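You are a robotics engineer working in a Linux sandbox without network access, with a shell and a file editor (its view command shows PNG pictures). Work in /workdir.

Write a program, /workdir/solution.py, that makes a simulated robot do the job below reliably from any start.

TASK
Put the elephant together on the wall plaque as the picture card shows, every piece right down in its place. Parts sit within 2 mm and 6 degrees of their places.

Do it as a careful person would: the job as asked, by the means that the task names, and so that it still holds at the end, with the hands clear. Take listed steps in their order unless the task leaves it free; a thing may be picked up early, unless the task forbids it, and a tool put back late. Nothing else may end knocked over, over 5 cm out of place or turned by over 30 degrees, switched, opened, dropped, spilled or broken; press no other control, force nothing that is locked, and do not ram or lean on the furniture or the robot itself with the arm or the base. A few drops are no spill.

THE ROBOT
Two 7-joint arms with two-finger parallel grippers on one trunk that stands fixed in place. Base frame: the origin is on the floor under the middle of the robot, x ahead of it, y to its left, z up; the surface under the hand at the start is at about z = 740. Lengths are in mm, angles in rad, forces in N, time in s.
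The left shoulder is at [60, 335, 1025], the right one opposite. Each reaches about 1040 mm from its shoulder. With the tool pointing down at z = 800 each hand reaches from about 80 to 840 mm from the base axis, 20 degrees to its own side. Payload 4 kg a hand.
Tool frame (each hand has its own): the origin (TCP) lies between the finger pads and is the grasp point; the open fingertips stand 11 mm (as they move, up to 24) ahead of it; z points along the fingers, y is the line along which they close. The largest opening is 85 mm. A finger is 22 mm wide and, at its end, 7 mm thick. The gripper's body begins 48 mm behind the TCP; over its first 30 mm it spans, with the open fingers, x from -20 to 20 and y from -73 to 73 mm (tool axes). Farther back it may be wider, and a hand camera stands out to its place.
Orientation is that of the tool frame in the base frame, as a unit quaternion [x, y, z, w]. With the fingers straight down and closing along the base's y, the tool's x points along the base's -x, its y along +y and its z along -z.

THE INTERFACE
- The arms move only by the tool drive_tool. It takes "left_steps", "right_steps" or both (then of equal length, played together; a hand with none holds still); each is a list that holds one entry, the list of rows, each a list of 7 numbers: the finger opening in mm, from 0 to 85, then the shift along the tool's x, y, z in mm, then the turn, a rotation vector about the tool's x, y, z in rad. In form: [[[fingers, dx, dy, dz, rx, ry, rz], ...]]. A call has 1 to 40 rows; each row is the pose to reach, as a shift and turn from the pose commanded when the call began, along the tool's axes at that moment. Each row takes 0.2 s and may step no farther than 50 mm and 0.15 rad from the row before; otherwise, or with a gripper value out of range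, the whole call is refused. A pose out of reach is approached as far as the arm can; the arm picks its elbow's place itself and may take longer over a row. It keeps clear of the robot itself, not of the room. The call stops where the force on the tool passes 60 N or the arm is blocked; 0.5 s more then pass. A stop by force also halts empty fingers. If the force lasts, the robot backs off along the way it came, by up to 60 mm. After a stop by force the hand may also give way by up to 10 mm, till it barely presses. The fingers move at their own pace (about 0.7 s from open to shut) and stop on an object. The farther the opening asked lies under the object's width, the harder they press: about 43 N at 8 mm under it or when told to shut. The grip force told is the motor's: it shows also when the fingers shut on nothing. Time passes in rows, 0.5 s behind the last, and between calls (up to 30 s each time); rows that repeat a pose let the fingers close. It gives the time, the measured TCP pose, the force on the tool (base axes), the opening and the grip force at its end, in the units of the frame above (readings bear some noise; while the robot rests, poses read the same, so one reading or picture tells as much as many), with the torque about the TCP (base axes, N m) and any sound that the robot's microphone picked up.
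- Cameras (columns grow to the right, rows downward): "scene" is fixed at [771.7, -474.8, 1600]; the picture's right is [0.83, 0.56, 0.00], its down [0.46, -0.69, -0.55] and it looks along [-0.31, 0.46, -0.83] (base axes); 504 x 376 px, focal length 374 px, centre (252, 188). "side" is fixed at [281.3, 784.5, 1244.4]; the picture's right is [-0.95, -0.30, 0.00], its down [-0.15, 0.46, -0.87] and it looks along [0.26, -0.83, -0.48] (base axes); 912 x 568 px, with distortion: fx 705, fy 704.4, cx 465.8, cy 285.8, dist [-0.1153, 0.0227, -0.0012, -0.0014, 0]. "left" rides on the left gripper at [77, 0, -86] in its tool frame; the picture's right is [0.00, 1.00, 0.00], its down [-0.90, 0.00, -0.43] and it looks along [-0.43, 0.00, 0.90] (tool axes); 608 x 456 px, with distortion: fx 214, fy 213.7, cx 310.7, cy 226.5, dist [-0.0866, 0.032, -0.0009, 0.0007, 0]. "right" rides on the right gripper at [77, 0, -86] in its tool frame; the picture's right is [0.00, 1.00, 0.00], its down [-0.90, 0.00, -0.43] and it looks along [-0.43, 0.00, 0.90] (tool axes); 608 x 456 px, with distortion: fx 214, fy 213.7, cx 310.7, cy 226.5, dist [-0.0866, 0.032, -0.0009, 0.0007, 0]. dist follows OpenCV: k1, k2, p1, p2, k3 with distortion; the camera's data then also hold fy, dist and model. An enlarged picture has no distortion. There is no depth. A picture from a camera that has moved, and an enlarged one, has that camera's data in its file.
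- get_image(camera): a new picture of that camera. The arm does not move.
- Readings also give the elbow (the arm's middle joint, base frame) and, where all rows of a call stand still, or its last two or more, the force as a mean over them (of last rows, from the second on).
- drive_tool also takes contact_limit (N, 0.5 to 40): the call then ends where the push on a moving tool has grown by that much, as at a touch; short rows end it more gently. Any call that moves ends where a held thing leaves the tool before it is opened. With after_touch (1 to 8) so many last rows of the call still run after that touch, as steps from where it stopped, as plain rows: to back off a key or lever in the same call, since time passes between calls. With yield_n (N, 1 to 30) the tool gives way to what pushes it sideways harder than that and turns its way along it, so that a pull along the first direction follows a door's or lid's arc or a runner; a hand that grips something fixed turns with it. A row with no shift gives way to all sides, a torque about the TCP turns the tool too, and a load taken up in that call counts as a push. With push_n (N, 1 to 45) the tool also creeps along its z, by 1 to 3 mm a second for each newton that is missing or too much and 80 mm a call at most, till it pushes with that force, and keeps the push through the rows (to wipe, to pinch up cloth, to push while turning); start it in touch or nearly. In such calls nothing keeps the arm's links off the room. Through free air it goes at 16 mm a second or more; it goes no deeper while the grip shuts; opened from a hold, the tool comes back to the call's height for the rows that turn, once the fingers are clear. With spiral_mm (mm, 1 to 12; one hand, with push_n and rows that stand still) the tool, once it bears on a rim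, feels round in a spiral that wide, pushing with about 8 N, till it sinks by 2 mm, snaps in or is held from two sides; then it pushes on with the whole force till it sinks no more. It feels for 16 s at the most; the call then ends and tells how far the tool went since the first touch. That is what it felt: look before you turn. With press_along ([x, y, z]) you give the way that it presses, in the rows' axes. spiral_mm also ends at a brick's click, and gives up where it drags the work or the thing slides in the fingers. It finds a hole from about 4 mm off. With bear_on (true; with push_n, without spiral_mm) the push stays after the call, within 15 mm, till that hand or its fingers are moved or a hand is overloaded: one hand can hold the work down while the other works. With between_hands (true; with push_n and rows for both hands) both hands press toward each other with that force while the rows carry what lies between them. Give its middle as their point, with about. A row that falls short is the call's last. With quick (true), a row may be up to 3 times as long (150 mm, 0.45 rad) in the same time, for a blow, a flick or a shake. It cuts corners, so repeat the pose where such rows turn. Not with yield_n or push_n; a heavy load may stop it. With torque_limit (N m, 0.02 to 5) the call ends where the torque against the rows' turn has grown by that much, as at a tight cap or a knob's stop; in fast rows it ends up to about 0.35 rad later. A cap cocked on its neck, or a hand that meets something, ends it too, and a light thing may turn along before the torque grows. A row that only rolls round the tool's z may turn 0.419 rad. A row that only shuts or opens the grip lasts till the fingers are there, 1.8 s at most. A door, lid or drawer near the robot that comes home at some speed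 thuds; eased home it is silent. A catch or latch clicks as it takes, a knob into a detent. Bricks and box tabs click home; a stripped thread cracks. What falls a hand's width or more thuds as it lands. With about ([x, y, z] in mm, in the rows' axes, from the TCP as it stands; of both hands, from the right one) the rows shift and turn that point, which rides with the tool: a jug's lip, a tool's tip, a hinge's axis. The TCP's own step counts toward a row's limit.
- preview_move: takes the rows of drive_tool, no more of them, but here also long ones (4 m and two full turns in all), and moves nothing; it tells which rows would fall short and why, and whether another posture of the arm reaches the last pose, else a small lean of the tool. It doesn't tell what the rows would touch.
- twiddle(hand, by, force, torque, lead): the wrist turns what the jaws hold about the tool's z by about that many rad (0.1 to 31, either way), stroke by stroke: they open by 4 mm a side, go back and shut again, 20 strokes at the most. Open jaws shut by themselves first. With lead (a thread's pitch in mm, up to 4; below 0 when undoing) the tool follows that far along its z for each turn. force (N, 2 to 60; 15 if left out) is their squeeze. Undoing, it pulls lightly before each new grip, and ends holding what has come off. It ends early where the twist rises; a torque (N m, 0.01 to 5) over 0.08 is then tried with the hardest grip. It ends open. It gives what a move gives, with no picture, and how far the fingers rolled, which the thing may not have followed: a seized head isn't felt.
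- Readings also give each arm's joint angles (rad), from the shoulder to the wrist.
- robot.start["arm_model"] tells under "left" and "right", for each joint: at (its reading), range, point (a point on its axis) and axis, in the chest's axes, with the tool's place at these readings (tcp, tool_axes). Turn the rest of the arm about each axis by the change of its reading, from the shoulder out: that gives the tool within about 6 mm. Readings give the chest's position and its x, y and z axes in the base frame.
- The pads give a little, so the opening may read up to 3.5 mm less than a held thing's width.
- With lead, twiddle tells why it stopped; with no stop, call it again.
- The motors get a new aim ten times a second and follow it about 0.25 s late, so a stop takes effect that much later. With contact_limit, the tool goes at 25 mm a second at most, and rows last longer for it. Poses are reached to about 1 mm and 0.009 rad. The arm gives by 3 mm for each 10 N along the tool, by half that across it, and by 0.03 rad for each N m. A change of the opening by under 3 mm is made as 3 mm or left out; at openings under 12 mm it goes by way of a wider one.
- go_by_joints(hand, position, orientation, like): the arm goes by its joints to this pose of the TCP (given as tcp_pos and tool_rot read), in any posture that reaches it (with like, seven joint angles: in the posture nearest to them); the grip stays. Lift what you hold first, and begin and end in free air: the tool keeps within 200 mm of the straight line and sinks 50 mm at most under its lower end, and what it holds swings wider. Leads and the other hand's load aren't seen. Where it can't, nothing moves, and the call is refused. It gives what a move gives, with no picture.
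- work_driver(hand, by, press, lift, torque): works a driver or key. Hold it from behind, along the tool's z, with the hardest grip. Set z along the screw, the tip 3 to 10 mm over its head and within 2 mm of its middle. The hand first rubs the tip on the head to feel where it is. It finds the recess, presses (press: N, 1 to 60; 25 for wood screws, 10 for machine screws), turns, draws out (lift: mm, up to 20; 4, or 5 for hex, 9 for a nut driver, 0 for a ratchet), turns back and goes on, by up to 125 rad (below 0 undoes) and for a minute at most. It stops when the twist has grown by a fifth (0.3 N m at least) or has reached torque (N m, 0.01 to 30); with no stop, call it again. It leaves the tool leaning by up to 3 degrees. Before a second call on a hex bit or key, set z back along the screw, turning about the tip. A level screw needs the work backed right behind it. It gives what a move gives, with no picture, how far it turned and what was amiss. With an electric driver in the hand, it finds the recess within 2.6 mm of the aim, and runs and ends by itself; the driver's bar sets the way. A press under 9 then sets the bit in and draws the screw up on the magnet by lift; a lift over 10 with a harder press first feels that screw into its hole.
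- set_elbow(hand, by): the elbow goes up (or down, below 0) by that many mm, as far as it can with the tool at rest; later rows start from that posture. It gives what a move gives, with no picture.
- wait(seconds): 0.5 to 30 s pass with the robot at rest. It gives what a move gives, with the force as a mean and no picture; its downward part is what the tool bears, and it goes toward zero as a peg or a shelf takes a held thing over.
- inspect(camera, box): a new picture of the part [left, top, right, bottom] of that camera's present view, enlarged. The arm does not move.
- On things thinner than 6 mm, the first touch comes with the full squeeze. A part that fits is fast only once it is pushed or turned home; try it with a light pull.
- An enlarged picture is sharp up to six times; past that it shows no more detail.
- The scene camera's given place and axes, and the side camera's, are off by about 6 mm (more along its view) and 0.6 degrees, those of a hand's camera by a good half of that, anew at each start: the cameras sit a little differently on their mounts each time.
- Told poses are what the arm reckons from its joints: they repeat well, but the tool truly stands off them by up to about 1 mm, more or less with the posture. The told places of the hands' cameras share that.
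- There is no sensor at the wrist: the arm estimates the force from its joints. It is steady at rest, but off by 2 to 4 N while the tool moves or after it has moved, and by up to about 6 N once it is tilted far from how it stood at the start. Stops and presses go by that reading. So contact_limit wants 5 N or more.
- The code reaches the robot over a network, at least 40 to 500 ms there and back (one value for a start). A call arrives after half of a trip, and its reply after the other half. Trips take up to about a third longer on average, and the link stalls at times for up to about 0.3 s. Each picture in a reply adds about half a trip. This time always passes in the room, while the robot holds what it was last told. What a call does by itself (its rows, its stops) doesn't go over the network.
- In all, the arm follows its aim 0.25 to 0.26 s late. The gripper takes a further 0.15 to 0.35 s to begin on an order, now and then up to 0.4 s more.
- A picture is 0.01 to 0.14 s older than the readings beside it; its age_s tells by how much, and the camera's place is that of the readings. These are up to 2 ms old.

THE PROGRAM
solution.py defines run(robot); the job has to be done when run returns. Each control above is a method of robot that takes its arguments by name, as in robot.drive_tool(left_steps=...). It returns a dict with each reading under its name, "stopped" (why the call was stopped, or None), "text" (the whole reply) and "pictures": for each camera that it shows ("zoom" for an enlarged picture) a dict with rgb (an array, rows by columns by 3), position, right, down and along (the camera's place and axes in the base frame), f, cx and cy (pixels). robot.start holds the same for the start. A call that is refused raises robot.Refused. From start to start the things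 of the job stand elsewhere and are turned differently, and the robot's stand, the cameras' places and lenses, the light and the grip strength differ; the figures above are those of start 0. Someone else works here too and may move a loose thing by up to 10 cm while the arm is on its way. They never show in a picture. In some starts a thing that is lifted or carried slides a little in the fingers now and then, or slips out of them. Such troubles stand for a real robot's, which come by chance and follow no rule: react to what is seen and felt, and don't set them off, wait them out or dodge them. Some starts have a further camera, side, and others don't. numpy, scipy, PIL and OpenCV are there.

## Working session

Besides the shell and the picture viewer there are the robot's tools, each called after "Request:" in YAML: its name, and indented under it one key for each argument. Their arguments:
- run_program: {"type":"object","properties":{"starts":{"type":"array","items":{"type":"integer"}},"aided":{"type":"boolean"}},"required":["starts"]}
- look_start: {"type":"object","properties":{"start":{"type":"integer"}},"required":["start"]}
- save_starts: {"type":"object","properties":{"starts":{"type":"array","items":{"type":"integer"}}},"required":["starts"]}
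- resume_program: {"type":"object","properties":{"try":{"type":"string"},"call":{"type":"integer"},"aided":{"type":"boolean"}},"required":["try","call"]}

Start 0 reads:
t: 0.0
left_tcp_pos: [489.0, 236.8, 1070.6]
left_tool_rot: [-0.001, 1.0, 0.0, -0.001]
left_ft_force: [0.0, 0.0, 0.0]
left_wrist_torque: [0.0, 0.0, 0.0]
left_opening: 85.2
left_grip_force: 0.0
left_joint angles: [-0.044, 0.337, -0.368, 1.395, 0.119, 1.433, 2.817]
left_elbow: [196.1, 342.0, 1423.1]
right_tcp_pos: [484.5, -245.4, 1008.7]
right_tool_rot: [-0.001, 1.0, 0.0, 0.0]
right_ft_force: [0.0, 0.0, 0.0]
right_wrist_torque: [0.0, 0.0, 0.0]
right_opening: 85.2
right_grip_force: 0.0
right_joint angles: [-0.522, 0.593, -1.187, 1.555, 0.557, 1.372, 2.426]
right_elbow: [256.0, -452.8, 1377.2]
chest position: [-0.1, 0.1, 1025.1]
chest axes: [[1.0, 0.0004, 0.0], [-0.0004, 1.0, 0.0], [0.0, 0.0, 1.0]]
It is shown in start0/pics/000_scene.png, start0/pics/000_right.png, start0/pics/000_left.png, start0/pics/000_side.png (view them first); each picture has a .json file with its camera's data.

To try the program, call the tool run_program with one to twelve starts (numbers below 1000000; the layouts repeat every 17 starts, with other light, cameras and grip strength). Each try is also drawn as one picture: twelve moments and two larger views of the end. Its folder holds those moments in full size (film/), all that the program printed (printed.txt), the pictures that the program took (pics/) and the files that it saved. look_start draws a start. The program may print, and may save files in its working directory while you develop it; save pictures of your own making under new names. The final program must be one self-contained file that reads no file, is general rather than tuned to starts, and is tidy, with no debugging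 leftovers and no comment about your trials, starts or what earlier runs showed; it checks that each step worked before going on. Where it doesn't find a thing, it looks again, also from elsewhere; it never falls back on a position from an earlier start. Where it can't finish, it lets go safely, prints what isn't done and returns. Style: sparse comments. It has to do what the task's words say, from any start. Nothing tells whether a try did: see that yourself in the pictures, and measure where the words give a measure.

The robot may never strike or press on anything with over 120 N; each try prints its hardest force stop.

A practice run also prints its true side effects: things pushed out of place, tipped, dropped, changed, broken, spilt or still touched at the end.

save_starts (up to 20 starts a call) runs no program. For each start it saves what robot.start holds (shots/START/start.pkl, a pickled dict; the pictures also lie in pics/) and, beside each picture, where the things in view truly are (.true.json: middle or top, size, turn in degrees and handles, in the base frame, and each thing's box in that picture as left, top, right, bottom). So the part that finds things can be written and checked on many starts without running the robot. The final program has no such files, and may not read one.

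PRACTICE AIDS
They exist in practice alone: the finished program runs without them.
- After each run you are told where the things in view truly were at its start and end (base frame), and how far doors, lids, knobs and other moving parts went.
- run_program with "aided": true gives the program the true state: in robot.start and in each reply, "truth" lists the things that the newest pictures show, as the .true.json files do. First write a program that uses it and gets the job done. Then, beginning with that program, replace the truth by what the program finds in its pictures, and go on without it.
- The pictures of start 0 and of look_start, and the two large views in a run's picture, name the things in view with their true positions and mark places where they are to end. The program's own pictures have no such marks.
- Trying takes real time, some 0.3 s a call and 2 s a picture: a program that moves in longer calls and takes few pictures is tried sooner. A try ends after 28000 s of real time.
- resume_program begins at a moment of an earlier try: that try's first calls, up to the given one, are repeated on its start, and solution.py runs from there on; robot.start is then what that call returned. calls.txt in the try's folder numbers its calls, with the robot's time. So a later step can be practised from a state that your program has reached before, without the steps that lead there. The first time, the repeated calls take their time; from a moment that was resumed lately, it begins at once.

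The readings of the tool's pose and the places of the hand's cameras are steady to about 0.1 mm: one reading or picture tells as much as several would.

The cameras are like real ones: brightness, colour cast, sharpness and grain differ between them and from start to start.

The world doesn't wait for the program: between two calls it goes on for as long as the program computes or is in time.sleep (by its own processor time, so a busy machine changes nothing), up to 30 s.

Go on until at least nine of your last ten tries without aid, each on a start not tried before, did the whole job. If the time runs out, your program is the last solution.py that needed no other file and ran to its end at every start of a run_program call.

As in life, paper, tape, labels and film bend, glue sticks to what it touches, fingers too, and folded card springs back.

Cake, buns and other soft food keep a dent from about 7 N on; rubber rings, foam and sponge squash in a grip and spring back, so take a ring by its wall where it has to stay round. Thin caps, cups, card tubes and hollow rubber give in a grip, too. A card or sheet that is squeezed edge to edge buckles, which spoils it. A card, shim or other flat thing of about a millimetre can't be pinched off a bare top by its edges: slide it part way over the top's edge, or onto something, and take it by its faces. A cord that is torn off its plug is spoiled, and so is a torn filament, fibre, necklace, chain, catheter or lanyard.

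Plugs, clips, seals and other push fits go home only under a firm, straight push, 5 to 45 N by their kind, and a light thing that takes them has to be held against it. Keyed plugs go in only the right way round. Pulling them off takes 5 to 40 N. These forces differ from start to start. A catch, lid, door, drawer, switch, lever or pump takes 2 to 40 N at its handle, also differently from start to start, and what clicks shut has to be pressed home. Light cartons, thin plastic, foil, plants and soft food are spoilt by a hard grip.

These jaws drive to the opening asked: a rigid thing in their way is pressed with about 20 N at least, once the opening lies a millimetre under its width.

```bash
cd /workdir; ls -laR . | head -50; cat start0/pics/*.json; nproc; free -g; python3 -c "import cv2, scipy, numpy; print(cv2.__version__, scipy.__version__, numpy.__version__)"
```

```text
.:
total 16
drwxr-xr-x  4 agent agent 4096 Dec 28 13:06 .
drwxr-xr-x 22 root  root  4096 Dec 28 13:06 ..
drwxr-xr-x  2 agent agent 4096 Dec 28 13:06 pics
drwxr-xr-x  3 agent agent 4096 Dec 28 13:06 start0

./pics:
total 8
drwxr-xr-x 2 agent agent 4096 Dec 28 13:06 .
drwxr-xr-x 4 agent agent 4096 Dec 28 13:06 ..

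./start0:
total 12
drwxr-xr-x 3 agent agent 4096 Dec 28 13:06 .
drwxr-xr-x 4 agent agent 4096 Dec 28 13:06 ..
drwxr-xr-x 2 agent agent 4096 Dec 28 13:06 pics

./start0/pics:
total 1624
drwxr-xr-x 2 agent agent   4096 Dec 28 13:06 .
drwxr-xr-x 3 agent agent   4096 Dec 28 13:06 ..
-rw-r--r-- 1 agent agent    269 Jan  1  1970 000_left.json
-rw-r--r-- 1 agent agent 341168 Jan  1  1970 000_left.png
-rw-r--r-- 1 agent agent    272 Jan  1  1970 000_right.json
-rw-r--r-- 1 agent agent 364414 Jan  1  1970 000_right.png
-rw-r--r-- 1 agent agent    196 Jan  1  1970 000_scene.json
-rw-r--r-- 1 agent agent 292496 Jan  1  1970 000_scene.png
-rw-r--r-- 1 agent agent    276 Jan  1  1970 000_side.json
-rw-r--r-- 1 agent agent 632270 Jan  1  1970 000_side.png
{"position": [413.3, 236.7, 1158.7], "right": [-0.0015, 1.0, 0.0003], "down": [0.9024, 0.0013, 0.431], "along": [0.431, 0.0009, -0.9024], "f": 214.0, "cx": 310.7, "cy": 226.5, "fy": 213.7, "dist": [-0.0866, 0.032, -0.0009, 0.0007, 0], "model": "radial", "age_s": 0.041}{"position": [407.9, -245.8, 1095.1], "right": [-0.0013, 1.0, 0.0012], "down": [0.9016, 0.0007, 0.4326], "along": [0.4326, 0.0016, -0.9016], "f": 214.0, "cx": 310.7, "cy": 226.5, "fy": 213.7, "dist": [-0.0866, 0.032, -0.0009, 0.0007, 0], "model": "radial", "age_s": 0.021}{"position": [771.7, -474.8, 1600.0], "right": [0.8318, 0.5551, 0.0], "down": [0.4628, -0.6934, -0.5523], "along": [-0.3066, 0.4594, -0.8337], "f": 374.4, "cx": 252.0, "cy": 188.0, "age_s": 0.029}{"position": [281.3, 784.5, 1244.4], "right": [-0.9532, -0.3025, 0.0], "down": [-0.1466, 0.462, -0.8746], "along": [0.2646, -0.8337, -0.4848], "f": 705.0, "cx": 465.8, "cy": 285.8, "fy": 704.4, "dist": [-0.1153, 0.0227, -0.0012, -0.0014, 0], "model": "radial", "age_s": 0.033}2
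               total        used        free      shared  buff/cache   available
Mem:               3           0           3           0           0           3
Swap:              0           0           0
4.12.0 1.16.1 2.3.5
```

View /workdir/start0/pics/000_scene.png

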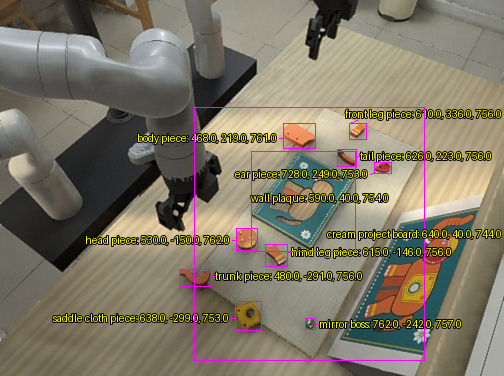

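View /workdir/start0/pics/000_right.png

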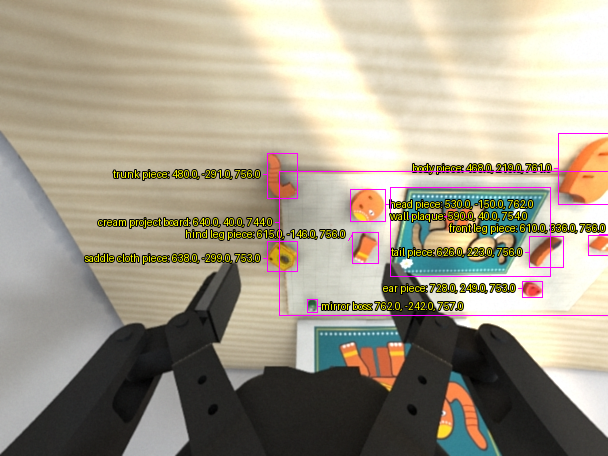

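View /workdir/start0/pics/000_left.png

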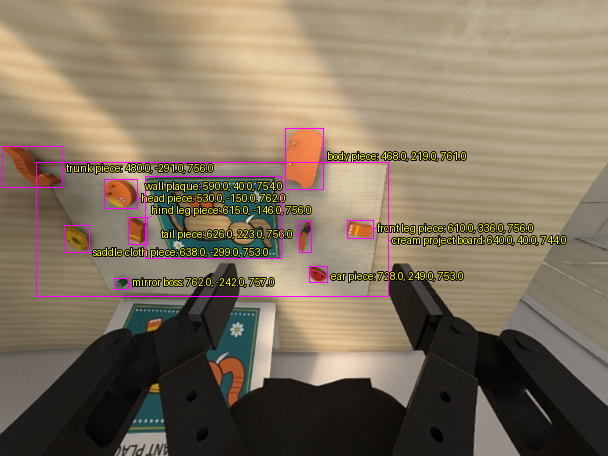

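View /workdir/start0/pics/000_side.png

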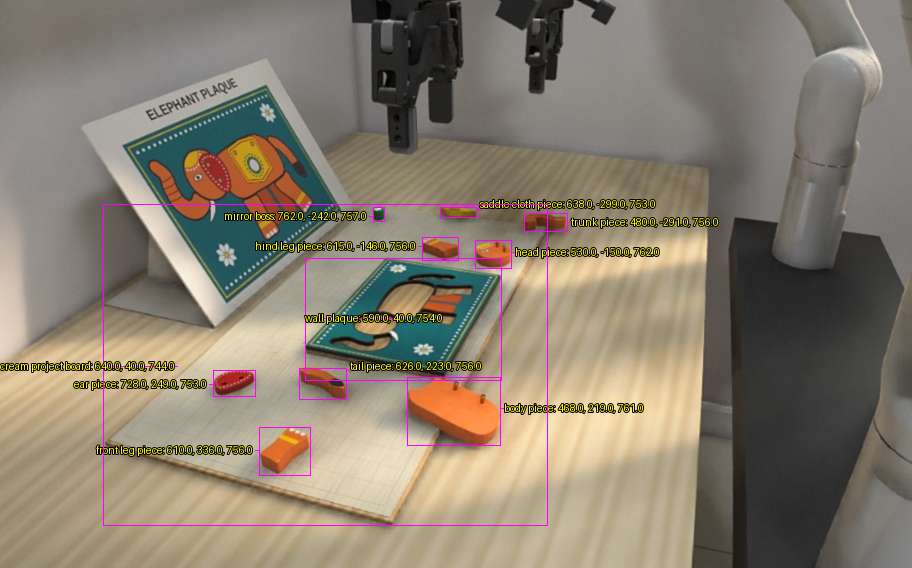

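Request:
save_starts:
  starts: [0,1,2,3,4,5,6,7,8,9,10,11,12,13,14,15,16]

```text
shots/0: start.pkl, pics/000_scene.true.json, pics/000_right.true.json, pics/000_left.true.json, pics/000_side.true.json
shots/1: start.pkl, pics/000_scene.true.json, pics/000_right.true.json, pics/000_left.true.json, pics/000_side.true.json
shots/2: start.pkl, pics/000_scene.true.json, pics/000_right.true.json, pics/000_left.true.json, pics/000_side.true.json
shots/3: start.pkl, pics/000_scene.true.json, pics/000_right.true.json, pics/000_left.true.json, pics/000_side.true.json
shots/4: start.pkl, pics/000_scene.true.json, pics/000_right.true.json, pics/000_left.true.json, pics/000_side.true.json
shots/5: start.pkl, pics/000_scene.true.json, pics/000_right.true.json, pics/000_left.true.json, pics/000_side.true.json
shots/6: start.pkl, pics/000_scene.true.json, pics/000_right.true.json, pics/000_left.true.json, pics/000_side.true.json
shots/7: start.pkl, pics/000_scene.true.json, pics/000_right.true.json, pics/000_left.true.json, pics/000_side.true.json
shots/8: start.pkl, pics/000_scene.true.json, pics/000_right.true.json, pics/000_left.true.json, pics/000_side.true.json
shots/9: start.pkl, pics/000_scene.true.json, pics/000_right.true.json, pics/000_left.true.json, pics/000_side.true.json
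shots/10: start.pkl, pics/000_scene.true.json, pics/000_right.true.json, pics/000_left.true.json, pics/000_side.true.json
shots/11: start.pkl, pics/000_scene.true.json, pics/000_right.true.json, pics/000_left.true.json, pics/000_side.true.json
shots/12: start.pkl, pics/000_scene.true.json, pics/000_right.true.json, pics/000_left.true.json, pics/000_side.true.json
shots/13: start.pkl, pics/000_scene.true.json, pics/000_right.true.json, pics/000_left.true.json, pics/000_side.true.json
shots/14: start.pkl, pics/000_scene.true.json, pics/000_right.true.json, pics/000_left.true.json, pics/000_side.true.json
shots/15: start.pkl, pics/000_scene.true.json, pics/000_right.true.json, pics/000_left.true.json, pics/000_side.true.json
shots/16: start.pkl, pics/000_scene.true.json, pics/000_right.true.json, pics/000_left.true.json, pics/000_side.true.json
```

```bash
cd /workdir; ls shots/0 shots/0/pics; cat shots/0/pics/000_scene.true.json; echo; python3 -c "
import pickle
d=pickle.load(open('shots/0/start.pkl','rb'))
for k,v in d.items():
    if k=='pictures':
        for c,p in v.items(): print(c,{a:(b.shape if hasattr(b,'shape') and b.ndim>1 else b) for a,b in p.items()})
    else: print(k,repr(v))
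"
```

```text
shots/0:
pics
start.pkl

shots/0/pics:
000_left.json
000_left.png
000_left.true.json
000_right.json
000_right.png
000_right.true.json
000_scene.json
000_scene.png
000_scene.true.json
000_side.json
000_side.png
000_side.true.json
{"time_s": 0.0, "things": [{"name": "body piece", "centre": [468.0, 219.0, 761.0], "size": [103.0, 58.0, 28.0], "yaw": 168.0, "tilt": 8, "foot_top_z": [739.0, 783.0], "box": [283, 123, 315, 148]}, {"name": "head piece", "centre": [530.0, -150.0, 762.0], "size": [53.0, 54.0, 28.0], "yaw": -140.0, "tilt": 0, "foot_top_z": [748.0, 775.0], "box": [236, 228, 257, 250]}, {"name": "trunk piece", "centre": [480.0, -291.0, 756.0], "size": [44.0, 69.0, 17.0], "yaw": 91.0, "tilt": 0, "foot_top_z": [748.0, 765.0], "box": [179, 269, 211, 286]}, {"name": "front leg piece", "centre": [610.0, 336.0, 756.0], "size": [26.0, 48.0, 17.0], "yaw": -10.0, "tilt": 0, "foot_top_z": [748.0, 765.0], "box": [349, 123, 366, 139]}, {"name": "hind leg piece", "centre": [615.0, -146.0, 756.0], "size": [42.0, 52.0, 17.0], "yaw": 50.0, "tilt": 0, "foot_top_z": [748.0, 765.0], "box": [265, 244, 287, 266]}, {"name": "tail piece", "centre": [626.0, 223.0, 756.0], "size": [29.0, 61.0, 17.0], "yaw": -125.0, "tilt": 0, "foot_top_z": [748.0, 765.0], "box": [337, 149, 356, 166]}, {"name": "ear piece", "centre": [728.0, 249.0, 753.0], "size": [31.0, 46.0, 10.0], "yaw": -44.0, "tilt": 0, "foot_top_z": [748.0, 758.0], "box": [374, 162, 391, 173]}, {"name": "saddle cloth piece", "centre": [638.0, -299.0, 753.0], "size": [52.0, 53.0, 10.0], "yaw": 149.0, "tilt": 16, "foot_top_z": [739.0, 768.0], "box": [235, 301, 261, 330]}, {"name": "mirror boss", "centre": [762.0, -242.0, 757.0], "size": [20.0, 20.0, 19.0], "yaw": 43.0, "tilt": 0, "foot_top_z": [748.0, 767.0], "box": [305, 318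, 315, 329]}, {"name": "wall plaque", "centre": [590.0, 40.0, 754.0], "size": [250.0, 180.0, 12.0], "yaw": -90.0, "tilt": 0, "foot_top_z": [748.0, 760.0], "box": [251, 151, 355, 251]}, {"name": "cream project board", "centre": [640.0, 40.0, 744.0], "size": [680.0, 330.0, 8.0], "yaw": -90.0, "tilt": 0, "foot_top_z": [740.0, 748.0], "box": [194, 107, 424, 360]}]}
stopped None
text 't: 0.0\nleft_tcp_pos: [489.0, 236.8, 1070.6]\nleft_tool_rot: [-0.001, 1.0, 0.0, -0.001]\nleft_ft_force: [0.0, 0.0, 0.0]\nleft_wrist_torque: [0.0, 0.0, 0.0]\nleft_opening: 85.2\nleft_grip_force: 0.0\nleft_joint angles: [-0.044, 0.337, -0.368, 1.395, 0.119, 1.433, 2.817]\nleft_elbow: [196.1, 342.0, 1423.1]\nright_tcp_pos: [484.5, -245.4, 1008.7]\nright_tool_rot: [-0.001, 1.0, 0.0, 0.0]\nright_ft_force: [0.0, 0.0, 0.0]\nright_wrist_torque: [0.0, 0.0, 0.0]\nright_opening: 85.2\nright_grip_force: 0.0\nright_joint angles: [-0.522, 0.593, -1.187, 1.555, 0.557, 1.372, 2.426]\nright_elbow: [256.0, -452.8, 1377.2]\nchest position: [-0.1, 0.1, 1025.1]\nchest axes: [[1.0, 0.0004, 0.0], [-0.0004, 1.0, 0.0], [0.0, 0.0, 1.0]]'
t 0.0
left_tcp_pos [489.0, 236.8, 1070.6]
left_tool_rot [-0.001, 1.0, 0.0, -0.001]
left_ft_force [0.0, 0.0, 0.0]
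left_wrist_torque [0.0, 0.0, 0.0]
left_opening 85.2
left_grip_force 0.0
left_joint angles [-0.044, 0.337, -0.368, 1.395, 0.119, 1.433, 2.817]
left_elbow [196.1, 342.0, 1423.1]
right_tcp_pos [484.5, -245.4, 1008.7]
right_tool_rot [-0.001, 1.0, 0.0, 0.0]
right_ft_force [0.0, 0.0, 0.0]
right_wrist_torque [0.0, 0.0, 0.0]
right_opening 85.2
right_grip_force 0.0
right_joint angles [-0.522, 0.593, -1.187, 1.555, 0.557, 1.372, 2.426]
right_elbow [256.0, -452.8, 1377.2]
chest position [-0.1, 0.1, 1025.1]
chest axes [[1.0, 0.0004, 0.0], [-0.0004, 1.0, 0.0], [0.0, 0.0, 1.0]]
scene {'position': array([ 771.7, -474.8, 1600. ]), 'right': array([0.8318, 0.5551, 0.    ]), 'down': array([ 0.4628, -0.6934, -0.5523]), 'along': array([-0.3066,  0.4594, -0.8337]), 'f': 374.4, 'cx': 252.0, 'cy': 188.0, 'age_s': 0.029, 'rgb': (376, 504, 3)}
right {'position': array([ 407.9, -245.8, 1095.1]), 'right': array([-0.0013,  1.    ,  0.0012]), 'down': array([9.016e-01, 7.000e-04, 4.326e-01]), 'along': array([ 0.4326,  0.0016, -0.9016]), 'f': 214.0, 'cx': 310.7, 'cy': 226.5, 'fy': 213.7, 'dist': array([-0.0866,  0.032 , -0.0009,  0.0007,  0.    ]), 'model': 'radial', 'age_s': 0.021, 'rgb': (456, 608, 3)}
left {'position': array([ 413.3,  236.7, 1158.7]), 'right': array([-1.5e-03,  1.0e+00,  3.0e-04]), 'down': array([0.9024, 0.0013, 0.431 ]), 'along': array([ 4.310e-01,  9.000e-04, -9.024e-01]), 'f': 214.0, 'cx': 310.7, 'cy': 226.5, 'fy': 213.7, 'dist': array([-0.0866,  0.032 , -0.0009,  0.0007,  0.    ]), 'model': 'radial', 'age_s': 0.041, 'rgb': (456, 608, 3)}
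side {'position': array([ 281.3,  784.5, 1244.4]), 'right': array([-0.9532, -0.3025,  0.    ]), 'down': array([-0.1466,  0.462 , -0.8746]), 'along': array([ 0.2646, -0.8337, -0.4848]), 'f': 705.0, 'cx': 465.8, 'cy': 285.8, 'fy': 704.4, 'dist': array([-0.1153,  0.0227, -0.0012, -0.0014,  0.    ]), 'model': 'radial', 'age_s': 0.033, 'rgb': (568, 912, 3)}
arm_model {'left': {'at': [-0.04294, 0.33615, -0.36757, 1.39487, 0.11921, 1.43361, 2.81749], 'range': [[-3.05433, 3.05433], [-2.19911, 2.19911], [-3.05433, 3.05433], [0.03491, 2.53073], [-3.05433, 3.05433], [-2.04204, 2.04204], [-3.05433, 3.05433]], 'point': [[60.0, 330.0, -128.4], [59.8, 335.4, 0.0], [128.8, 344.7, 198.6], [196.3, 341.7, 398.0], [390.2, 270.2, 370.0], [489.6, 236.8, 355.3], [489.4, 236.6, 187.9]], 'axis': [[0.0, 0.0, -1.0], [-0.0429, 0.9991, 0.0], [0.3296, 0.0142, 0.944], [0.2989, 0.9469, -0.1186], [0.9394, -0.3138, -0.138], [0.3167, 0.9485, -0.0008], [-0.0013, -0.0004, -1.0]], 'slides': [False, False, False, False, False, False, False], 'tcp': [489.2, 236.5, 45.8], 'tool_axes': [[-1.0, -0.0018, 0.0013], [-0.0018, 1.0, -0.0004], [-0.0013, -0.0004, -1.0]]}, 'right': {'at': [-0.52133, 0.59411, -1.18613, 1.55526, 0.55763, 1.37148, 2.42566], 'range': [[-3.05433, 3.05433], [-2.19911, 2.19911], [-3.05433, 3.05433], [0.03491, 2.53073], [-3.05433, 3.05433], [-2.04204, 2.04204], [-3.05433, 3.05433]], 'point': [[60.0, -330.0, -128.4], [57.3, -334.7, 0.0], [156.3, -398.8, 174.3], [255.4, -453.0, 352.0], [406.3, -314.1, 314.2], [484.4, -245.7, 293.3], [484.4, -245.5, 125.8]], 'axis': [[0.0, 0.0, 1.0], [0.498, 0.8672, 0.0], [-0.4855, 0.2788, -0.8286], [-0.4791, 0.7079, 0.5189], [-0.7387, -0.6445, 0.1972], [-0.6574, 0.7535, 0.0002], [-0.0004, -0.0006, 1.0]], 'slides': [False, False, False, False, False, False, False],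 'tcp': [484.4, -245.4, -16.2], 'tool_axes': [[-1.0, -0.0014, -0.0004], [-0.0014, 1.0, 0.0006], [0.0004, 0.0006, -1.0]]}}
```

```bash
cd /workdir; python3 -c "
import json,glob,pickle
for s in range(17):
    T={}
    for f in glob.glob(f'shots/{s}/pics/*.true.json'):
        for t in json.load(open(f))['things']: T[t['name']]=t
    d=pickle.load(open(f'shots/{s}/start.pkl','rb'))
    print('== start',s,d['left_tcp_pos'],d['right_tcp_pos'],d['chest position'],d['chest axes'][0],list(d['pictures']), d['pictures']['left']['f'],d['pictures']['right']['f'])
    for n,t in sorted(T.items()): print('   %-22s'%n,t['centre'],t['size'],t['yaw'],t['tilt'],t['foot_top_z'],[k for k in t if k not in ('name','centre','size','yaw','tilt','foot_top_z','box')])
"
```

```text
== start 0 [489.0, 236.8, 1070.6] [484.5, -245.4, 1008.7] [-0.1, 0.1, 1025.1] [1.0, 0.0004, 0.0] ['scene', 'right', 'left', 'side'] 214.0 214.0
   body piece             [468.0, 219.0, 761.0] [103.0, 58.0, 28.0] 168.0 8 [739.0, 783.0] []
   cream project board    [640.0, 40.0, 744.0] [680.0, 330.0, 8.0] -90.0 0 [740.0, 748.0] []
   ear piece              [728.0, 249.0, 753.0] [31.0, 46.0, 10.0] -44.0 0 [748.0, 758.0] []
   front leg piece        [610.0, 336.0, 756.0] [26.0, 48.0, 17.0] -10.0 0 [748.0, 765.0] []
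   head piece             [530.0, -150.0, 762.0] [53.0, 54.0, 28.0] -140.0 0 [748.0, 775.0] []
   hind leg piece         [615.0, -146.0, 756.0] [42.0, 52.0, 17.0] 50.0 0 [748.0, 765.0] []
   mirror boss            [762.0, -242.0, 757.0] [20.0, 20.0, 19.0] 43.0 0 [748.0, 767.0] []
   saddle cloth piece     [638.0, -299.0, 753.0] [52.0, 53.0, 10.0] 149.0 16 [739.0, 768.0] []
   tail piece             [626.0, 223.0, 756.0] [29.0, 61.0, 17.0] -125.0 0 [748.0, 765.0] []
   trunk piece            [480.0, -291.0, 756.0] [44.0, 69.0, 17.0] 91.0 0 [748.0, 765.0] []
   wall plaque            [590.0, 40.0, 754.0] [250.0, 180.0, 12.0] -90.0 0 [748.0, 760.0] []
== start 1 [503.0, 205.2, 1033.2] [492.9, -229.9, 1042.4] [0.1, 0.0, 1024.7] [1.0, 0.0004, 0.0] ['scene', 'right', 'left', 'side'] 214.0 214.0
   body piece             [489.0, 318.0, 762.0] [103.0, 58.0, 28.0] 108.0 0 [748.0, 775.0] []
   cream project board    [640.0, 40.0, 744.0] [680.0, 330.0, 8.0] -90.0 0 [740.0, 748.0] []
   ear piece              [744.0, 300.0, 753.0] [31.0, 46.0, 10.0] -171.0 0 [748.0, 758.0] []
   front leg piece        [610.0, 336.0, 756.0] [26.0, 48.0, 17.0] -10.0 0 [748.0, 765.0] []
   head piece             [523.0, -143.0, 762.0] [53.0, 54.0, 28.0] 11.0 0 [748.0, 775.0] []
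   hind leg piece         [658.0, -164.0, 756.0] [42.0, 52.0, 17.0] -148.0 0 [748.0, 765.0] []
   mirror boss            [728.0, -195.0, 757.0] [20.0, 20.0, 19.0] -54.0 0 [748.0, 767.0] []
   saddle cloth piece     [621.0, -284.0, 753.0] [52.0, 53.0, 10.0] -34.0 0 [748.0, 758.0] []
   tail piece             [667.0, 259.0, 756.0] [29.0, 61.0, 17.0] -2.0 0 [748.0, 765.0] []
   trunk piece            [499.0, -290.0, 756.0] [44.0, 69.0, 17.0] -80.0 0 [748.0, 765.0] []
   wall plaque            [590.0, 40.0, 754.0] [250.0, 180.0, 12.0] -90.0 0 [748.0, 760.0] []
== start 2 [488.1, 238.8, 1028.0] [521.8, -152.5, 986.4] [-0.0, -0.1, 1024.7] [1.0, 0.0, 0.0] ['scene', 'right', 'left', 'side'] 214.0 214.0
   body piece             [485.0, 335.0, 762.0] [103.0, 58.0, 28.0] 125.0 0 [748.0, 775.0] []
   cream project board    [640.0, 90.0, 744.0] [680.0, 330.0, 8.0] -90.0 0 [740.0, 748.0] []
   ear piece              [723.0, 329.0, 753.0] [31.0, 46.0, 10.0] 139.0 0 [748.0, 758.0] []
   front leg piece        [610.0, 386.0, 756.0] [26.0, 48.0, 17.0] -10.0 0 [748.0, 765.0] []
   head piece             [519.0, -81.0, 762.0] [53.0, 54.0, 28.0] -96.0 0 [748.0, 775.0] []
   hind leg piece         [596.0, -76.0, 756.0] [42.0, 52.0, 17.0] -178.0 0 [748.0, 765.0] []
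   mirror boss            [558.0, -233.0, 757.0] [20.0, 20.0, 19.0] -93.0 0 [748.0, 767.0] []
   saddle cloth piece     [677.0, -203.0, 753.0] [52.0, 53.0, 10.0] -132.0 0 [748.0, 758.0] []
   tail piece             [617.0, 302.0, 756.0] [29.0, 61.0, 17.0] -89.0 0 [748.0, 765.0] []
   trunk piece            [479.0, -258.0, 755.0] [44.0, 69.0, 17.0] 109.0 14 [739.0, 771.0] []
   wall plaque            [590.0, 90.0, 754.0] [250.0, 180.0, 12.0] -90.0 0 [748.0, 760.0] []
== start 3 [435.3, 147.7, 1092.5] [502.9, -205.9, 990.6] [0.1, -0.1, 1024.6] [1.0, 0.0, 0.0] ['scene', 'right', 'left', 'side'] 214.0 214.0
   body piece             [505.0, 282.0, 762.0] [103.0, 58.0, 28.0] -151.0 0 [748.0, 775.0] []
   cream project board    [640.0, 40.0, 744.0] [680.0, 330.0, 8.0] -90.0 0 [740.0, 748.0] []
   ear piece              [726.0, 308.0, 753.0] [31.0, 46.0, 10.0] -163.0 0 [748.0, 758.0] []
   front leg piece        [610.0, 336.0, 756.0] [26.0, 48.0, 17.0] -10.0 0 [748.0, 765.0] []
   head piece             [520.0, -171.0, 762.0] [53.0, 54.0, 28.0] -163.0 0 [748.0, 775.0] []
   hind leg piece         [615.0, -146.0, 756.0] [42.0, 52.0, 17.0] 50.0 0 [748.0, 765.0] []
   mirror boss            [753.0, -191.0, 757.0] [20.0, 20.0, 19.0] -81.0 0 [748.0, 767.0] []
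   saddle cloth piece     [634.0, -236.0, 753.0] [52.0, 53.0, 10.0] -55.0 0 [748.0, 758.0] []
   tail piece             [626.0, 223.0, 756.0] [29.0, 61.0, 17.0] -125.0 0 [748.0, 765.0] []
   trunk piece            [488.0, -262.0, 756.0] [44.0, 69.0, 17.0] 20.0 0 [748.0, 765.0] []
   wall plaque            [590.0, 40.0, 754.0] [250.0, 180.0, 12.0] -90.0 0 [748.0, 760.0] []
== start 4 [491.1, 233.3, 1033.2] [444.4, -117.5, 1063.3] [0.0, -0.0, 1024.9] [1.0, 0.0, 0.0] ['scene', 'right', 'left', 'side'] 214.0 214.0
   body piece             [518.0, 392.0, 762.0] [103.0, 58.0, 28.0] -127.0 0 [748.0, 775.0] []
   cream project board    [640.0, 140.0, 744.0] [680.0, 330.0, 8.0] -90.0 0 [740.0, 748.0] []
   ear piece              [762.0, 364.0, 753.0] [31.0, 46.0, 10.0] -127.0 0 [748.0, 758.0] []
   front leg piece        [610.0, 436.0, 756.0] [26.0, 48.0, 17.0] -10.0 0 [748.0, 765.0] []
   head piece             [463.0, -119.0, 759.0] [53.0, 54.0, 28.0] 84.0 13 [739.0, 780.0] []
   hind leg piece         [615.0, -46.0, 756.0] [42.0, 52.0, 17.0] 50.0 0 [748.0, 765.0] []
   mirror boss            [776.0, -137.0, 757.0] [20.0, 20.0, 19.0] -73.0 0 [748.0, 767.0] []
   saddle cloth piece     [653.0, -206.0, 752.0] [52.0, 53.0, 10.0] 105.0 14 [739.0, 764.0] []
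   tail piece             [626.0, 323.0, 756.0] [29.0, 61.0, 17.0] -125.0 0 [748.0, 765.0] []
   trunk piece            [516.0, -194.0, 756.0] [44.0, 69.0, 17.0] 114.0 0 [748.0, 765.0] []
   wall plaque            [590.0, 140.0, 754.0] [250.0, 180.0, 12.0] -90.0 0 [748.0, 760.0] []
== start 5 [492.2, 230.3, 1017.2] [488.3, -238.5, 1036.1] [0.2, -0.0, 1024.8] [1.0, 0.0004, 0.0] ['scene', 'right', 'left', 'side'] 214.0 214.0
   body piece             [518.0, 316.0, 762.0] [103.0, 58.0, 28.0] 130.0 0 [748.0, 775.0] []
   cream project board    [640.0, 40.0, 744.0] [680.0, 330.0, 8.0] -90.0 0 [740.0, 748.0] []
   ear piece              [741.0, 291.0, 753.0] [31.0, 46.0, 10.0] -80.0 0 [748.0, 758.0] []
   front leg piece        [610.0, 336.0, 756.0] [26.0, 48.0, 17.0] -10.0 0 [748.0, 765.0] []
   head piece             [500.0, -135.0, 762.0] [53.0, 54.0, 28.0] -69.0 0 [748.0, 775.0] []
   hind leg piece         [615.0, -146.0, 756.0] [42.0, 52.0, 17.0] 50.0 0 [748.0, 765.0] []
   mirror boss            [764.0, -209.0, 757.0] [20.0, 20.0, 19.0] 157.0 0 [748.0, 767.0] []
   saddle cloth piece     [668.0, -235.0, 753.0] [52.0, 53.0, 10.0] -59.0 0 [748.0, 758.0] []
   tail piece             [654.0, 216.0, 756.0] [29.0, 61.0, 17.0] 92.0 0 [748.0, 765.0] []
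   trunk piece            [496.0, -277.0, 756.0] [44.0, 69.0, 17.0] 98.0 0 [748.0, 765.0] []
   wall plaque            [590.0, 40.0, 754.0] [250.0, 180.0, 12.0] -90.0 0 [748.0, 760.0] []
== start 6 [432.5, 157.1, 1077.0] [492.6, -230.7, 985.1] [-0.1, -0.1, 1024.6] [1.0, 0.0004, 0.0] ['scene', 'right', 'left', 'side'] 214.0 214.0
   body piece             [568.0, 185.0, 762.0] [103.0, 58.0, 28.0] -30.0 0 [748.0, 775.0] []
   cream project board    [690.0, -10.0, 744.0] [680.0, 330.0, 8.0] -90.0 0 [740.0, 748.0] []
   ear piece              [771.0, 246.0, 753.0] [31.0, 46.0, 10.0] -148.0 0 [748.0, 758.0] []
   front leg piece        [660.0, 286.0, 756.0] [26.0, 48.0, 17.0] -10.0 0 [748.0, 765.0] []
   head piece             [516.0, -196.0, 760.0] [53.0, 54.0, 28.0] -67.0 15 [738.0, 782.0] []
   hind leg piece         [650.0, -178.0, 756.0] [42.0, 52.0, 17.0] -97.0 0 [748.0, 765.0] []
   mirror boss            [808.0, -281.0, 757.0] [20.0, 20.0, 19.0] 107.0 0 [748.0, 767.0] []
   saddle cloth piece     [684.0, -285.0, 753.0] [52.0, 53.0, 10.0] -55.0 0 [748.0, 758.0] []
   tail piece             [750.0, 161.0, 756.0] [29.0, 61.0, 17.0] -146.0 0 [748.0, 765.0] []
   trunk piece            [582.0, -324.0, 756.0] [44.0, 69.0, 17.0] 123.0 0 [748.0, 765.0] []
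   wall plaque            [640.0, -10.0, 754.0] [250.0, 180.0, 12.0] -90.0 0 [748.0, 760.0] []
== start 7 [479.1, 256.4, 1042.3] [517.6, -166.0, 1027.8] [-0.1, 0.0, 1024.9] [1.0, 0.0004, 0.0] ['scene', 'right', 'left', 'side'] 214.0 214.0
   body piece             [502.0, 355.0, 762.0] [103.0, 58.0, 28.0] -11.0 0 [748.0, 775.0] []
   cream project board    [640.0, 90.0, 744.0] [680.0, 330.0, 8.0] -90.0 0 [740.0, 748.0] []
   ear piece              [727.0, 350.0, 753.0] [31.0, 46.0, 10.0] 175.0 0 [748.0, 758.0] []
   front leg piece        [610.0, 386.0, 756.0] [26.0, 48.0, 17.0] -10.0 0 [748.0, 765.0] []
   head piece             [506.0, -96.0, 762.0] [53.0, 54.0, 28.0] 133.0 0 [748.0, 775.0] []
   hind leg piece         [647.0, -77.0, 756.0] [42.0, 52.0, 17.0] -91.0 0 [748.0, 765.0] []
   mirror boss            [703.0, -201.0, 757.0] [20.0, 20.0, 19.0] -65.0 0 [748.0, 767.0] []
   saddle cloth piece     [634.0, -185.0, 753.0] [52.0, 53.0, 10.0] -55.0 0 [748.0, 758.0] []
   tail piece             [626.0, 273.0, 756.0] [29.0, 61.0, 17.0] -125.0 0 [748.0, 765.0] []
   trunk piece            [511.0, -207.0, 756.0] [44.0, 69.0, 17.0] -57.0 0 [748.0, 765.0] []
   wall plaque            [590.0, 90.0, 754.0] [250.0, 180.0, 12.0] -90.0 0 [748.0, 760.0] []
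== start 8 [510.8, 185.5, 1024.7] [435.8, -146.6, 1068.6] [0.1, 0.0, 1024.6] [1.0, 0.0004, 0.0] ['scene', 'right', 'left', 'side'] 214.0 214.0
   body piece             [501.0, 242.0, 762.0] [103.0, 58.0, 28.0] -27.0 0 [748.0, 775.0] []
   cream project board    [640.0, 40.0, 744.0] [680.0, 330.0, 8.0] -90.0 0 [740.0, 748.0] []
   ear piece              [739.0, 256.0, 753.0] [31.0, 46.0, 10.0] -73.0 0 [748.0, 758.0] []
   front leg piece        [610.0, 336.0, 756.0] [26.0, 48.0, 17.0] -10.0 0 [748.0, 765.0] []
   head piece             [530.0, -150.0, 762.0] [53.0, 54.0, 28.0] -140.0 0 [748.0, 775.0] []
   hind leg piece         [640.0, -156.0, 756.0] [42.0, 52.0, 17.0] 100.0 0 [748.0, 765.0] []
   mirror boss            [451.0, -146.0, 750.0] [20.0, 20.0, 19.0] 85.0 90 [738.0, 762.0] []
   saddle cloth piece     [715.0, -249.0, 753.0] [52.0, 53.0, 10.0] -75.0 0 [748.0, 758.0] []
   tail piece             [640.0, 243.0, 756.0] [29.0, 61.0, 17.0] -57.0 0 [748.0, 765.0] []
   trunk piece            [551.0, -301.0, 756.0] [44.0, 69.0, 17.0] -153.0 0 [748.0, 765.0] []
   wall plaque            [590.0, 40.0, 754.0] [250.0, 180.0, 12.0] -90.0 0 [748.0, 760.0] []
== start 9 [437.6, 140.9, 1054.6] [434.2, -151.6, 1089.7] [0.0, 0.1, 1024.8] [1.0, 0.0, 0.0] ['scene', 'right', 'left', 'side'] 214.0 214.0
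   body piece             [522.0, 291.0, 762.0] [103.0, 58.0, 28.0] 103.0 0 [748.0, 775.0] []
   cream project board    [640.0, 40.0, 744.0] [680.0, 330.0, 8.0] -90.0 0 [740.0, 748.0] []
   ear piece              [739.0, 307.0, 753.0] [31.0, 46.0, 10.0] -6.0 0 [748.0, 758.0] []
   front leg piece        [597.0, 375.0, 756.0] [26.0, 48.0, 17.0] 26.0 0 [748.0, 765.0] []
   head piece             [510.0, -169.0, 762.0] [53.0, 54.0, 28.0] -176.0 0 [748.0, 775.0] []
   hind leg piece         [615.0, -146.0, 756.0] [42.0, 52.0, 17.0] 50.0 0 [748.0, 765.0] []
   mirror boss            [653.0, -211.0, 757.0] [20.0, 20.0, 19.0] 111.0 0 [748.0, 767.0] []
   saddle cloth piece     [659.0, -291.0, 753.0] [52.0, 53.0, 10.0] -135.0 0 [748.0, 758.0] []
   tail piece             [626.0, 223.0, 756.0] [29.0, 61.0, 17.0] -125.0 0 [748.0, 765.0] []
   trunk piece            [517.0, -264.0, 756.0] [44.0, 69.0, 17.0] 112.0 0 [748.0, 765.0] []
   wall plaque            [590.0, 40.0, 754.0] [250.0, 180.0, 12.0] -90.0 0 [748.0, 760.0] []
== start 10 [491.7, 231.3, 1025.3] [476.9, -261.2, 1045.5] [-0.1, -0.1, 1024.8] [1.0, 0.0004, 0.0] ['scene', 'right', 'left', 'side'] 214.0 214.0
   body piece             [463.0, 235.0, 760.0] [103.0, 58.0, 28.0] -47.0 8 [739.0, 782.0] []
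   cream project board    [640.0, 40.0, 744.0] [680.0, 330.0, 8.0] -90.0 0 [740.0, 748.0] []
   ear piece              [702.0, 271.0, 753.0] [31.0, 46.0, 10.0] -119.0 0 [748.0, 758.0] []
   front leg piece        [610.0, 336.0, 756.0] [26.0, 48.0, 17.0] -10.0 0 [748.0, 765.0] []
   head piece             [485.0, -144.0, 762.0] [53.0, 54.0, 28.0] -44.0 0 [748.0, 775.0] []
   hind leg piece         [658.0, -177.0, 756.0] [42.0, 52.0, 17.0] 127.0 0 [748.0, 765.0] []
   mirror boss            [773.0, -232.0, 757.0] [20.0, 20.0, 19.0] -125.0 0 [748.0, 767.0] []
   saddle cloth piece     [669.0, -253.0, 753.0] [52.0, 53.0, 10.0] 5.0 0 [748.0, 758.0] []
   tail piece             [626.0, 223.0, 756.0] [29.0, 61.0, 17.0] -125.0 0 [748.0, 765.0] []
   trunk piece            [490.0, -308.0, 754.0] [44.0, 69.0, 17.0] 144.0 10 [740.0, 769.0] []
   wall plaque            [590.0, 40.0, 754.0] [250.0, 180.0, 12.0] -90.0 0 [748.0, 760.0] []
== start 11 [438.8, 137.1, 1065.0] [484.8, -246.0, 1074.7] [-0.0, 0.1, 1024.8] [1.0, 0.0004, 0.0] ['scene', 'right', 'left', 'side'] 214.0 214.0
   body piece             [501.0, 285.0, 762.0] [103.0, 58.0, 28.0] -156.0 0 [748.0, 775.0] []
   cream project board    [640.0, 40.0, 744.0] [680.0, 330.0, 8.0] -90.0 0 [740.0, 748.0] []
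   ear piece              [743.0, 269.0, 753.0] [31.0, 46.0, 10.0] -156.0 0 [748.0, 758.0] []
   front leg piece        [604.0, 379.0, 756.0] [26.0, 48.0, 17.0] -52.0 0 [748.0, 765.0] []
   head piece             [503.0, -160.0, 762.0] [53.0, 54.0, 28.0] 104.0 0 [748.0, 775.0] []
   hind leg piece         [615.0, -146.0, 756.0] [42.0, 52.0, 17.0] 50.0 0 [748.0, 765.0] []
   mirror boss            [711.0, -228.0, 757.0] [20.0, 20.0, 19.0] -109.0 0 [748.0, 767.0] []
   saddle cloth piece     [634.0, -235.0, 753.0] [52.0, 53.0, 10.0] -55.0 0 [748.0, 758.0] []
   tail piece             [693.0, 203.0, 756.0] [29.0, 61.0, 17.0] -105.0 0 [748.0, 765.0] []
   trunk piece            [486.0, -246.0, 756.0] [44.0, 69.0, 17.0] 104.0 0 [748.0, 765.0] []
   wall plaque            [590.0, 40.0, 754.0] [250.0, 180.0, 12.0] -90.0 0 [748.0, 760.0] []
== start 12 [513.4, 177.1, 986.2] [513.2, -285.8, 1022.9] [0.0, 0.1, 1024.8] [1.0, 0.0, 0.0] ['scene', 'right', 'left', 'side'] 214.0 214.0
   body piece             [553.0, 243.0, 762.0] [103.0, 58.0, 28.0] 167.0 0 [748.0, 775.0] []
   cream project board    [690.0, -10.0, 744.0] [680.0, 330.0, 8.0] -90.0 0 [740.0, 748.0] []
   ear piece              [774.0, 216.0, 753.0] [31.0, 46.0, 10.0] 170.0 0 [748.0, 758.0] []
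   front leg piece        [653.0, 324.0, 756.0] [26.0, 48.0, 17.0] 164.0 0 [748.0, 765.0] []
   head piece             [542.0, -190.0, 762.0] [53.0, 54.0, 28.0] -38.0 0 [748.0, 775.0] []
   hind leg piece         [660.0, -212.0, 756.0] [42.0, 52.0, 17.0] -124.0 0 [748.0, 765.0] []
   mirror boss            [757.0, -273.0, 757.0] [20.0, 20.0, 19.0] -102.0 0 [748.0, 767.0] []
   saddle cloth piece     [728.0, -335.0, 753.0] [52.0, 53.0, 10.0] -3.0 0 [748.0, 758.0] []
   tail piece             [676.0, 173.0, 756.0] [29.0, 61.0, 17.0] -125.0 0 [748.0, 765.0] []
   trunk piece            [604.0, -292.0, 756.0] [44.0, 69.0, 17.0] -65.0 0 [748.0, 765.0] []
   wall plaque            [640.0, -10.0, 754.0] [250.0, 180.0, 12.0] -90.0 0 [748.0, 760.0] []
== start 13 [431.4, 159.5, 1092.6] [502.6, -207.7, 1046.8] [0.1, 0.1, 1024.7] [1.0, 0.0, 0.0] ['scene', 'right', 'left', 'side'] 214.0 214.0
   body piece             [498.0, 247.0, 762.0] [103.0, 58.0, 28.0] 92.0 0 [748.0, 775.0] []
   cream project board    [640.0, 40.0, 744.0] [680.0, 330.0, 8.0] -90.0 0 [740.0, 748.0] []
   ear piece              [739.0, 289.0, 753.0] [31.0, 46.0, 10.0] 81.0 0 [748.0, 758.0] []
   front leg piece        [610.0, 336.0, 756.0] [26.0, 48.0, 17.0] -10.0 0 [748.0, 765.0] []
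   head piece             [500.0, -136.0, 762.0] [53.0, 54.0, 28.0] -39.0 0 [748.0, 775.0] []
   hind leg piece         [615.0, -146.0, 756.0] [42.0, 52.0, 17.0] 50.0 0 [748.0, 765.0] []
   mirror boss            [663.0, -326.0, 750.0] [20.0, 20.0, 19.0] -175.0 90 [736.0, 764.0] []
   saddle cloth piece     [611.0, -244.0, 753.0] [52.0, 53.0, 10.0] 120.0 0 [748.0, 758.0] []
   tail piece             [633.0, 260.0, 756.0] [29.0, 61.0, 17.0] -84.0 0 [748.0, 765.0] []
   trunk piece            [519.0, -285.0, 756.0] [44.0, 69.0, 17.0] -143.0 0 [748.0, 765.0] []
   wall plaque            [590.0, 40.0, 754.0] [250.0, 180.0, 12.0] -90.0 0 [748.0, 760.0] []
== start 14 [492.0, 230.3, 1020.9] [488.3, -239.0, 1038.8] [0.0, 0.1, 1025.0] [1.0, 0.0004, 0.0] ['scene', 'right', 'left', 'side'] 214.0 214.0
   body piece             [536.0, 257.0, 762.0] [103.0, 58.0, 28.0] -70.0 0 [748.0, 775.0] []
   cream project board    [640.0, 40.0, 744.0] [680.0, 330.0, 8.0] -90.0 0 [740.0, 748.0] []
   ear piece              [750.0, 272.0, 753.0] [31.0, 46.0, 10.0] 152.0 0 [748.0, 758.0] []
   front leg piece        [610.0, 336.0, 756.0] [26.0, 48.0, 17.0] -10.0 0 [748.0, 765.0] []
   head piece             [530.0, -150.0, 762.0] [53.0, 54.0, 28.0] -140.0 0 [748.0, 775.0] []
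   hind leg piece         [615.0, -146.0, 756.0] [42.0, 52.0, 17.0] 50.0 0 [748.0, 765.0] []
   mirror boss            [781.0, -180.0, 757.0] [20.0, 20.0, 19.0] -127.0 0 [748.0, 767.0] []
   saddle cloth piece     [663.0, -252.0, 753.0] [52.0, 53.0, 10.0] 49.0 0 [748.0, 758.0] []
   tail piece             [712.0, 165.0, 756.0] [29.0, 61.0, 17.0] -5.0 0 [748.0, 765.0] []
   trunk piece            [470.0, -283.0, 756.0] [44.0, 69.0, 17.0] 82.0 0 [748.0, 765.0] []
   wall plaque            [590.0, 40.0, 754.0] [250.0, 180.0, 12.0] -90.0 0 [748.0, 760.0] []
== start 15 [491.5, 232.2, 1048.7] [504.9, -200.4, 988.7] [0.1, -0.1, 1024.8] [1.0, 0.0, 0.0] ['scene', 'right', 'left', 'side'] 214.0 214.0
   body piece             [586.0, 257.0, 762.0] [103.0, 58.0, 28.0] -70.0 0 [748.0, 775.0] []
   cream project board    [690.0, 40.0, 744.0] [680.0, 330.0, 8.0] -90.0 0 [740.0, 748.0] []
   ear piece              [797.0, 319.0, 753.0] [31.0, 46.0, 10.0] 125.0 0 [748.0, 758.0] []
   front leg piece        [661.0, 372.0, 756.0] [26.0, 48.0, 17.0] -159.0 0 [748.0, 765.0] []
   head piece             [536.0, -172.0, 762.0] [53.0, 54.0, 28.0] -139.0 0 [748.0, 775.0] []
   hind leg piece         [632.0, -138.0, 756.0] [42.0, 52.0, 17.0] -17.0 0 [748.0, 765.0] []
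   mirror boss            [793.0, -270.0, 757.0] [20.0, 20.0, 19.0] 176.0 0 [748.0, 767.0] []
   saddle cloth piece     [684.0, -236.0, 753.0] [52.0, 53.0, 10.0] -55.0 0 [748.0, 758.0] []
   tail piece             [737.0, 210.0, 756.0] [29.0, 61.0, 17.0] -7.0 0 [748.0, 765.0] []
   trunk piece            [568.0, -296.0, 756.0] [44.0, 69.0, 17.0] -80.0 0 [748.0, 765.0] []
   wall plaque            [640.0, 40.0, 754.0] [250.0, 180.0, 12.0] -90.0 0 [748.0, 760.0] []
== start 16 [429.8, 163.0, 1054.4] [481.1, -253.6, 1072.3] [0.0, -0.0, 1024.6] [1.0, 0.0004, 0.0] ['scene', 'right', 'left', 'side'] 214.0 214.0
   body piece             [522.0, 314.0, 762.0] [103.0, 58.0, 28.0] 16.0 0 [748.0, 775.0] []
   cream project board    [640.0, 40.0, 744.0] [680.0, 330.0, 8.0] -90.0 0 [740.0, 748.0] []
   ear piece              [724.0, 263.0, 753.0] [31.0, 46.0, 10.0] 71.0 0 [748.0, 758.0] []
   front leg piece        [610.0, 336.0, 756.0] [26.0, 48.0, 17.0] -10.0 0 [748.0, 765.0] []
   head piece             [530.0, -150.0, 762.0] [53.0, 54.0, 28.0] -140.0 0 [748.0, 775.0] []
   hind leg piece         [615.0, -146.0, 756.0] [42.0, 52.0, 17.0] 50.0 0 [748.0, 765.0] []
   mirror boss            [741.0, -196.0, 757.0] [20.0, 20.0, 19.0] 50.0 0 [748.0, 767.0] []
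   saddle cloth piece     [634.0, -235.0, 753.0] [52.0, 53.0, 10.0] -55.0 0 [748.0, 758.0] []
   tail piece             [626.0, 223.0, 756.0] [29.0, 61.0, 17.0] -125.0 0 [748.0, 765.0] []
   trunk piece            [493.0, -305.0, 756.0] [44.0, 69.0, 17.0] -155.0 0 [748.0, 765.0] []
   wall plaque            [590.0, 40.0, 754.0] [250.0, 180.0, 12.0] -90.0 0 [748.0, 760.0] []
```

```bash
cd /workdir; mkdir -p v; python3 -c "
import cv2,numpy as np
ims=[cv2.imread(f'shots/{s}/pics/000_scene.png') for s in range(16)]
for s,i in enumerate(ims): cv2.putText(i,str(s),(5,25),0,1,(0,0,255),2)
cv2.imwrite('v/scenes.png',np.vstack([np.hstack(ims[r*4:r*4+4]) for r in range(4)]))
"
```

```text
(no output)
```

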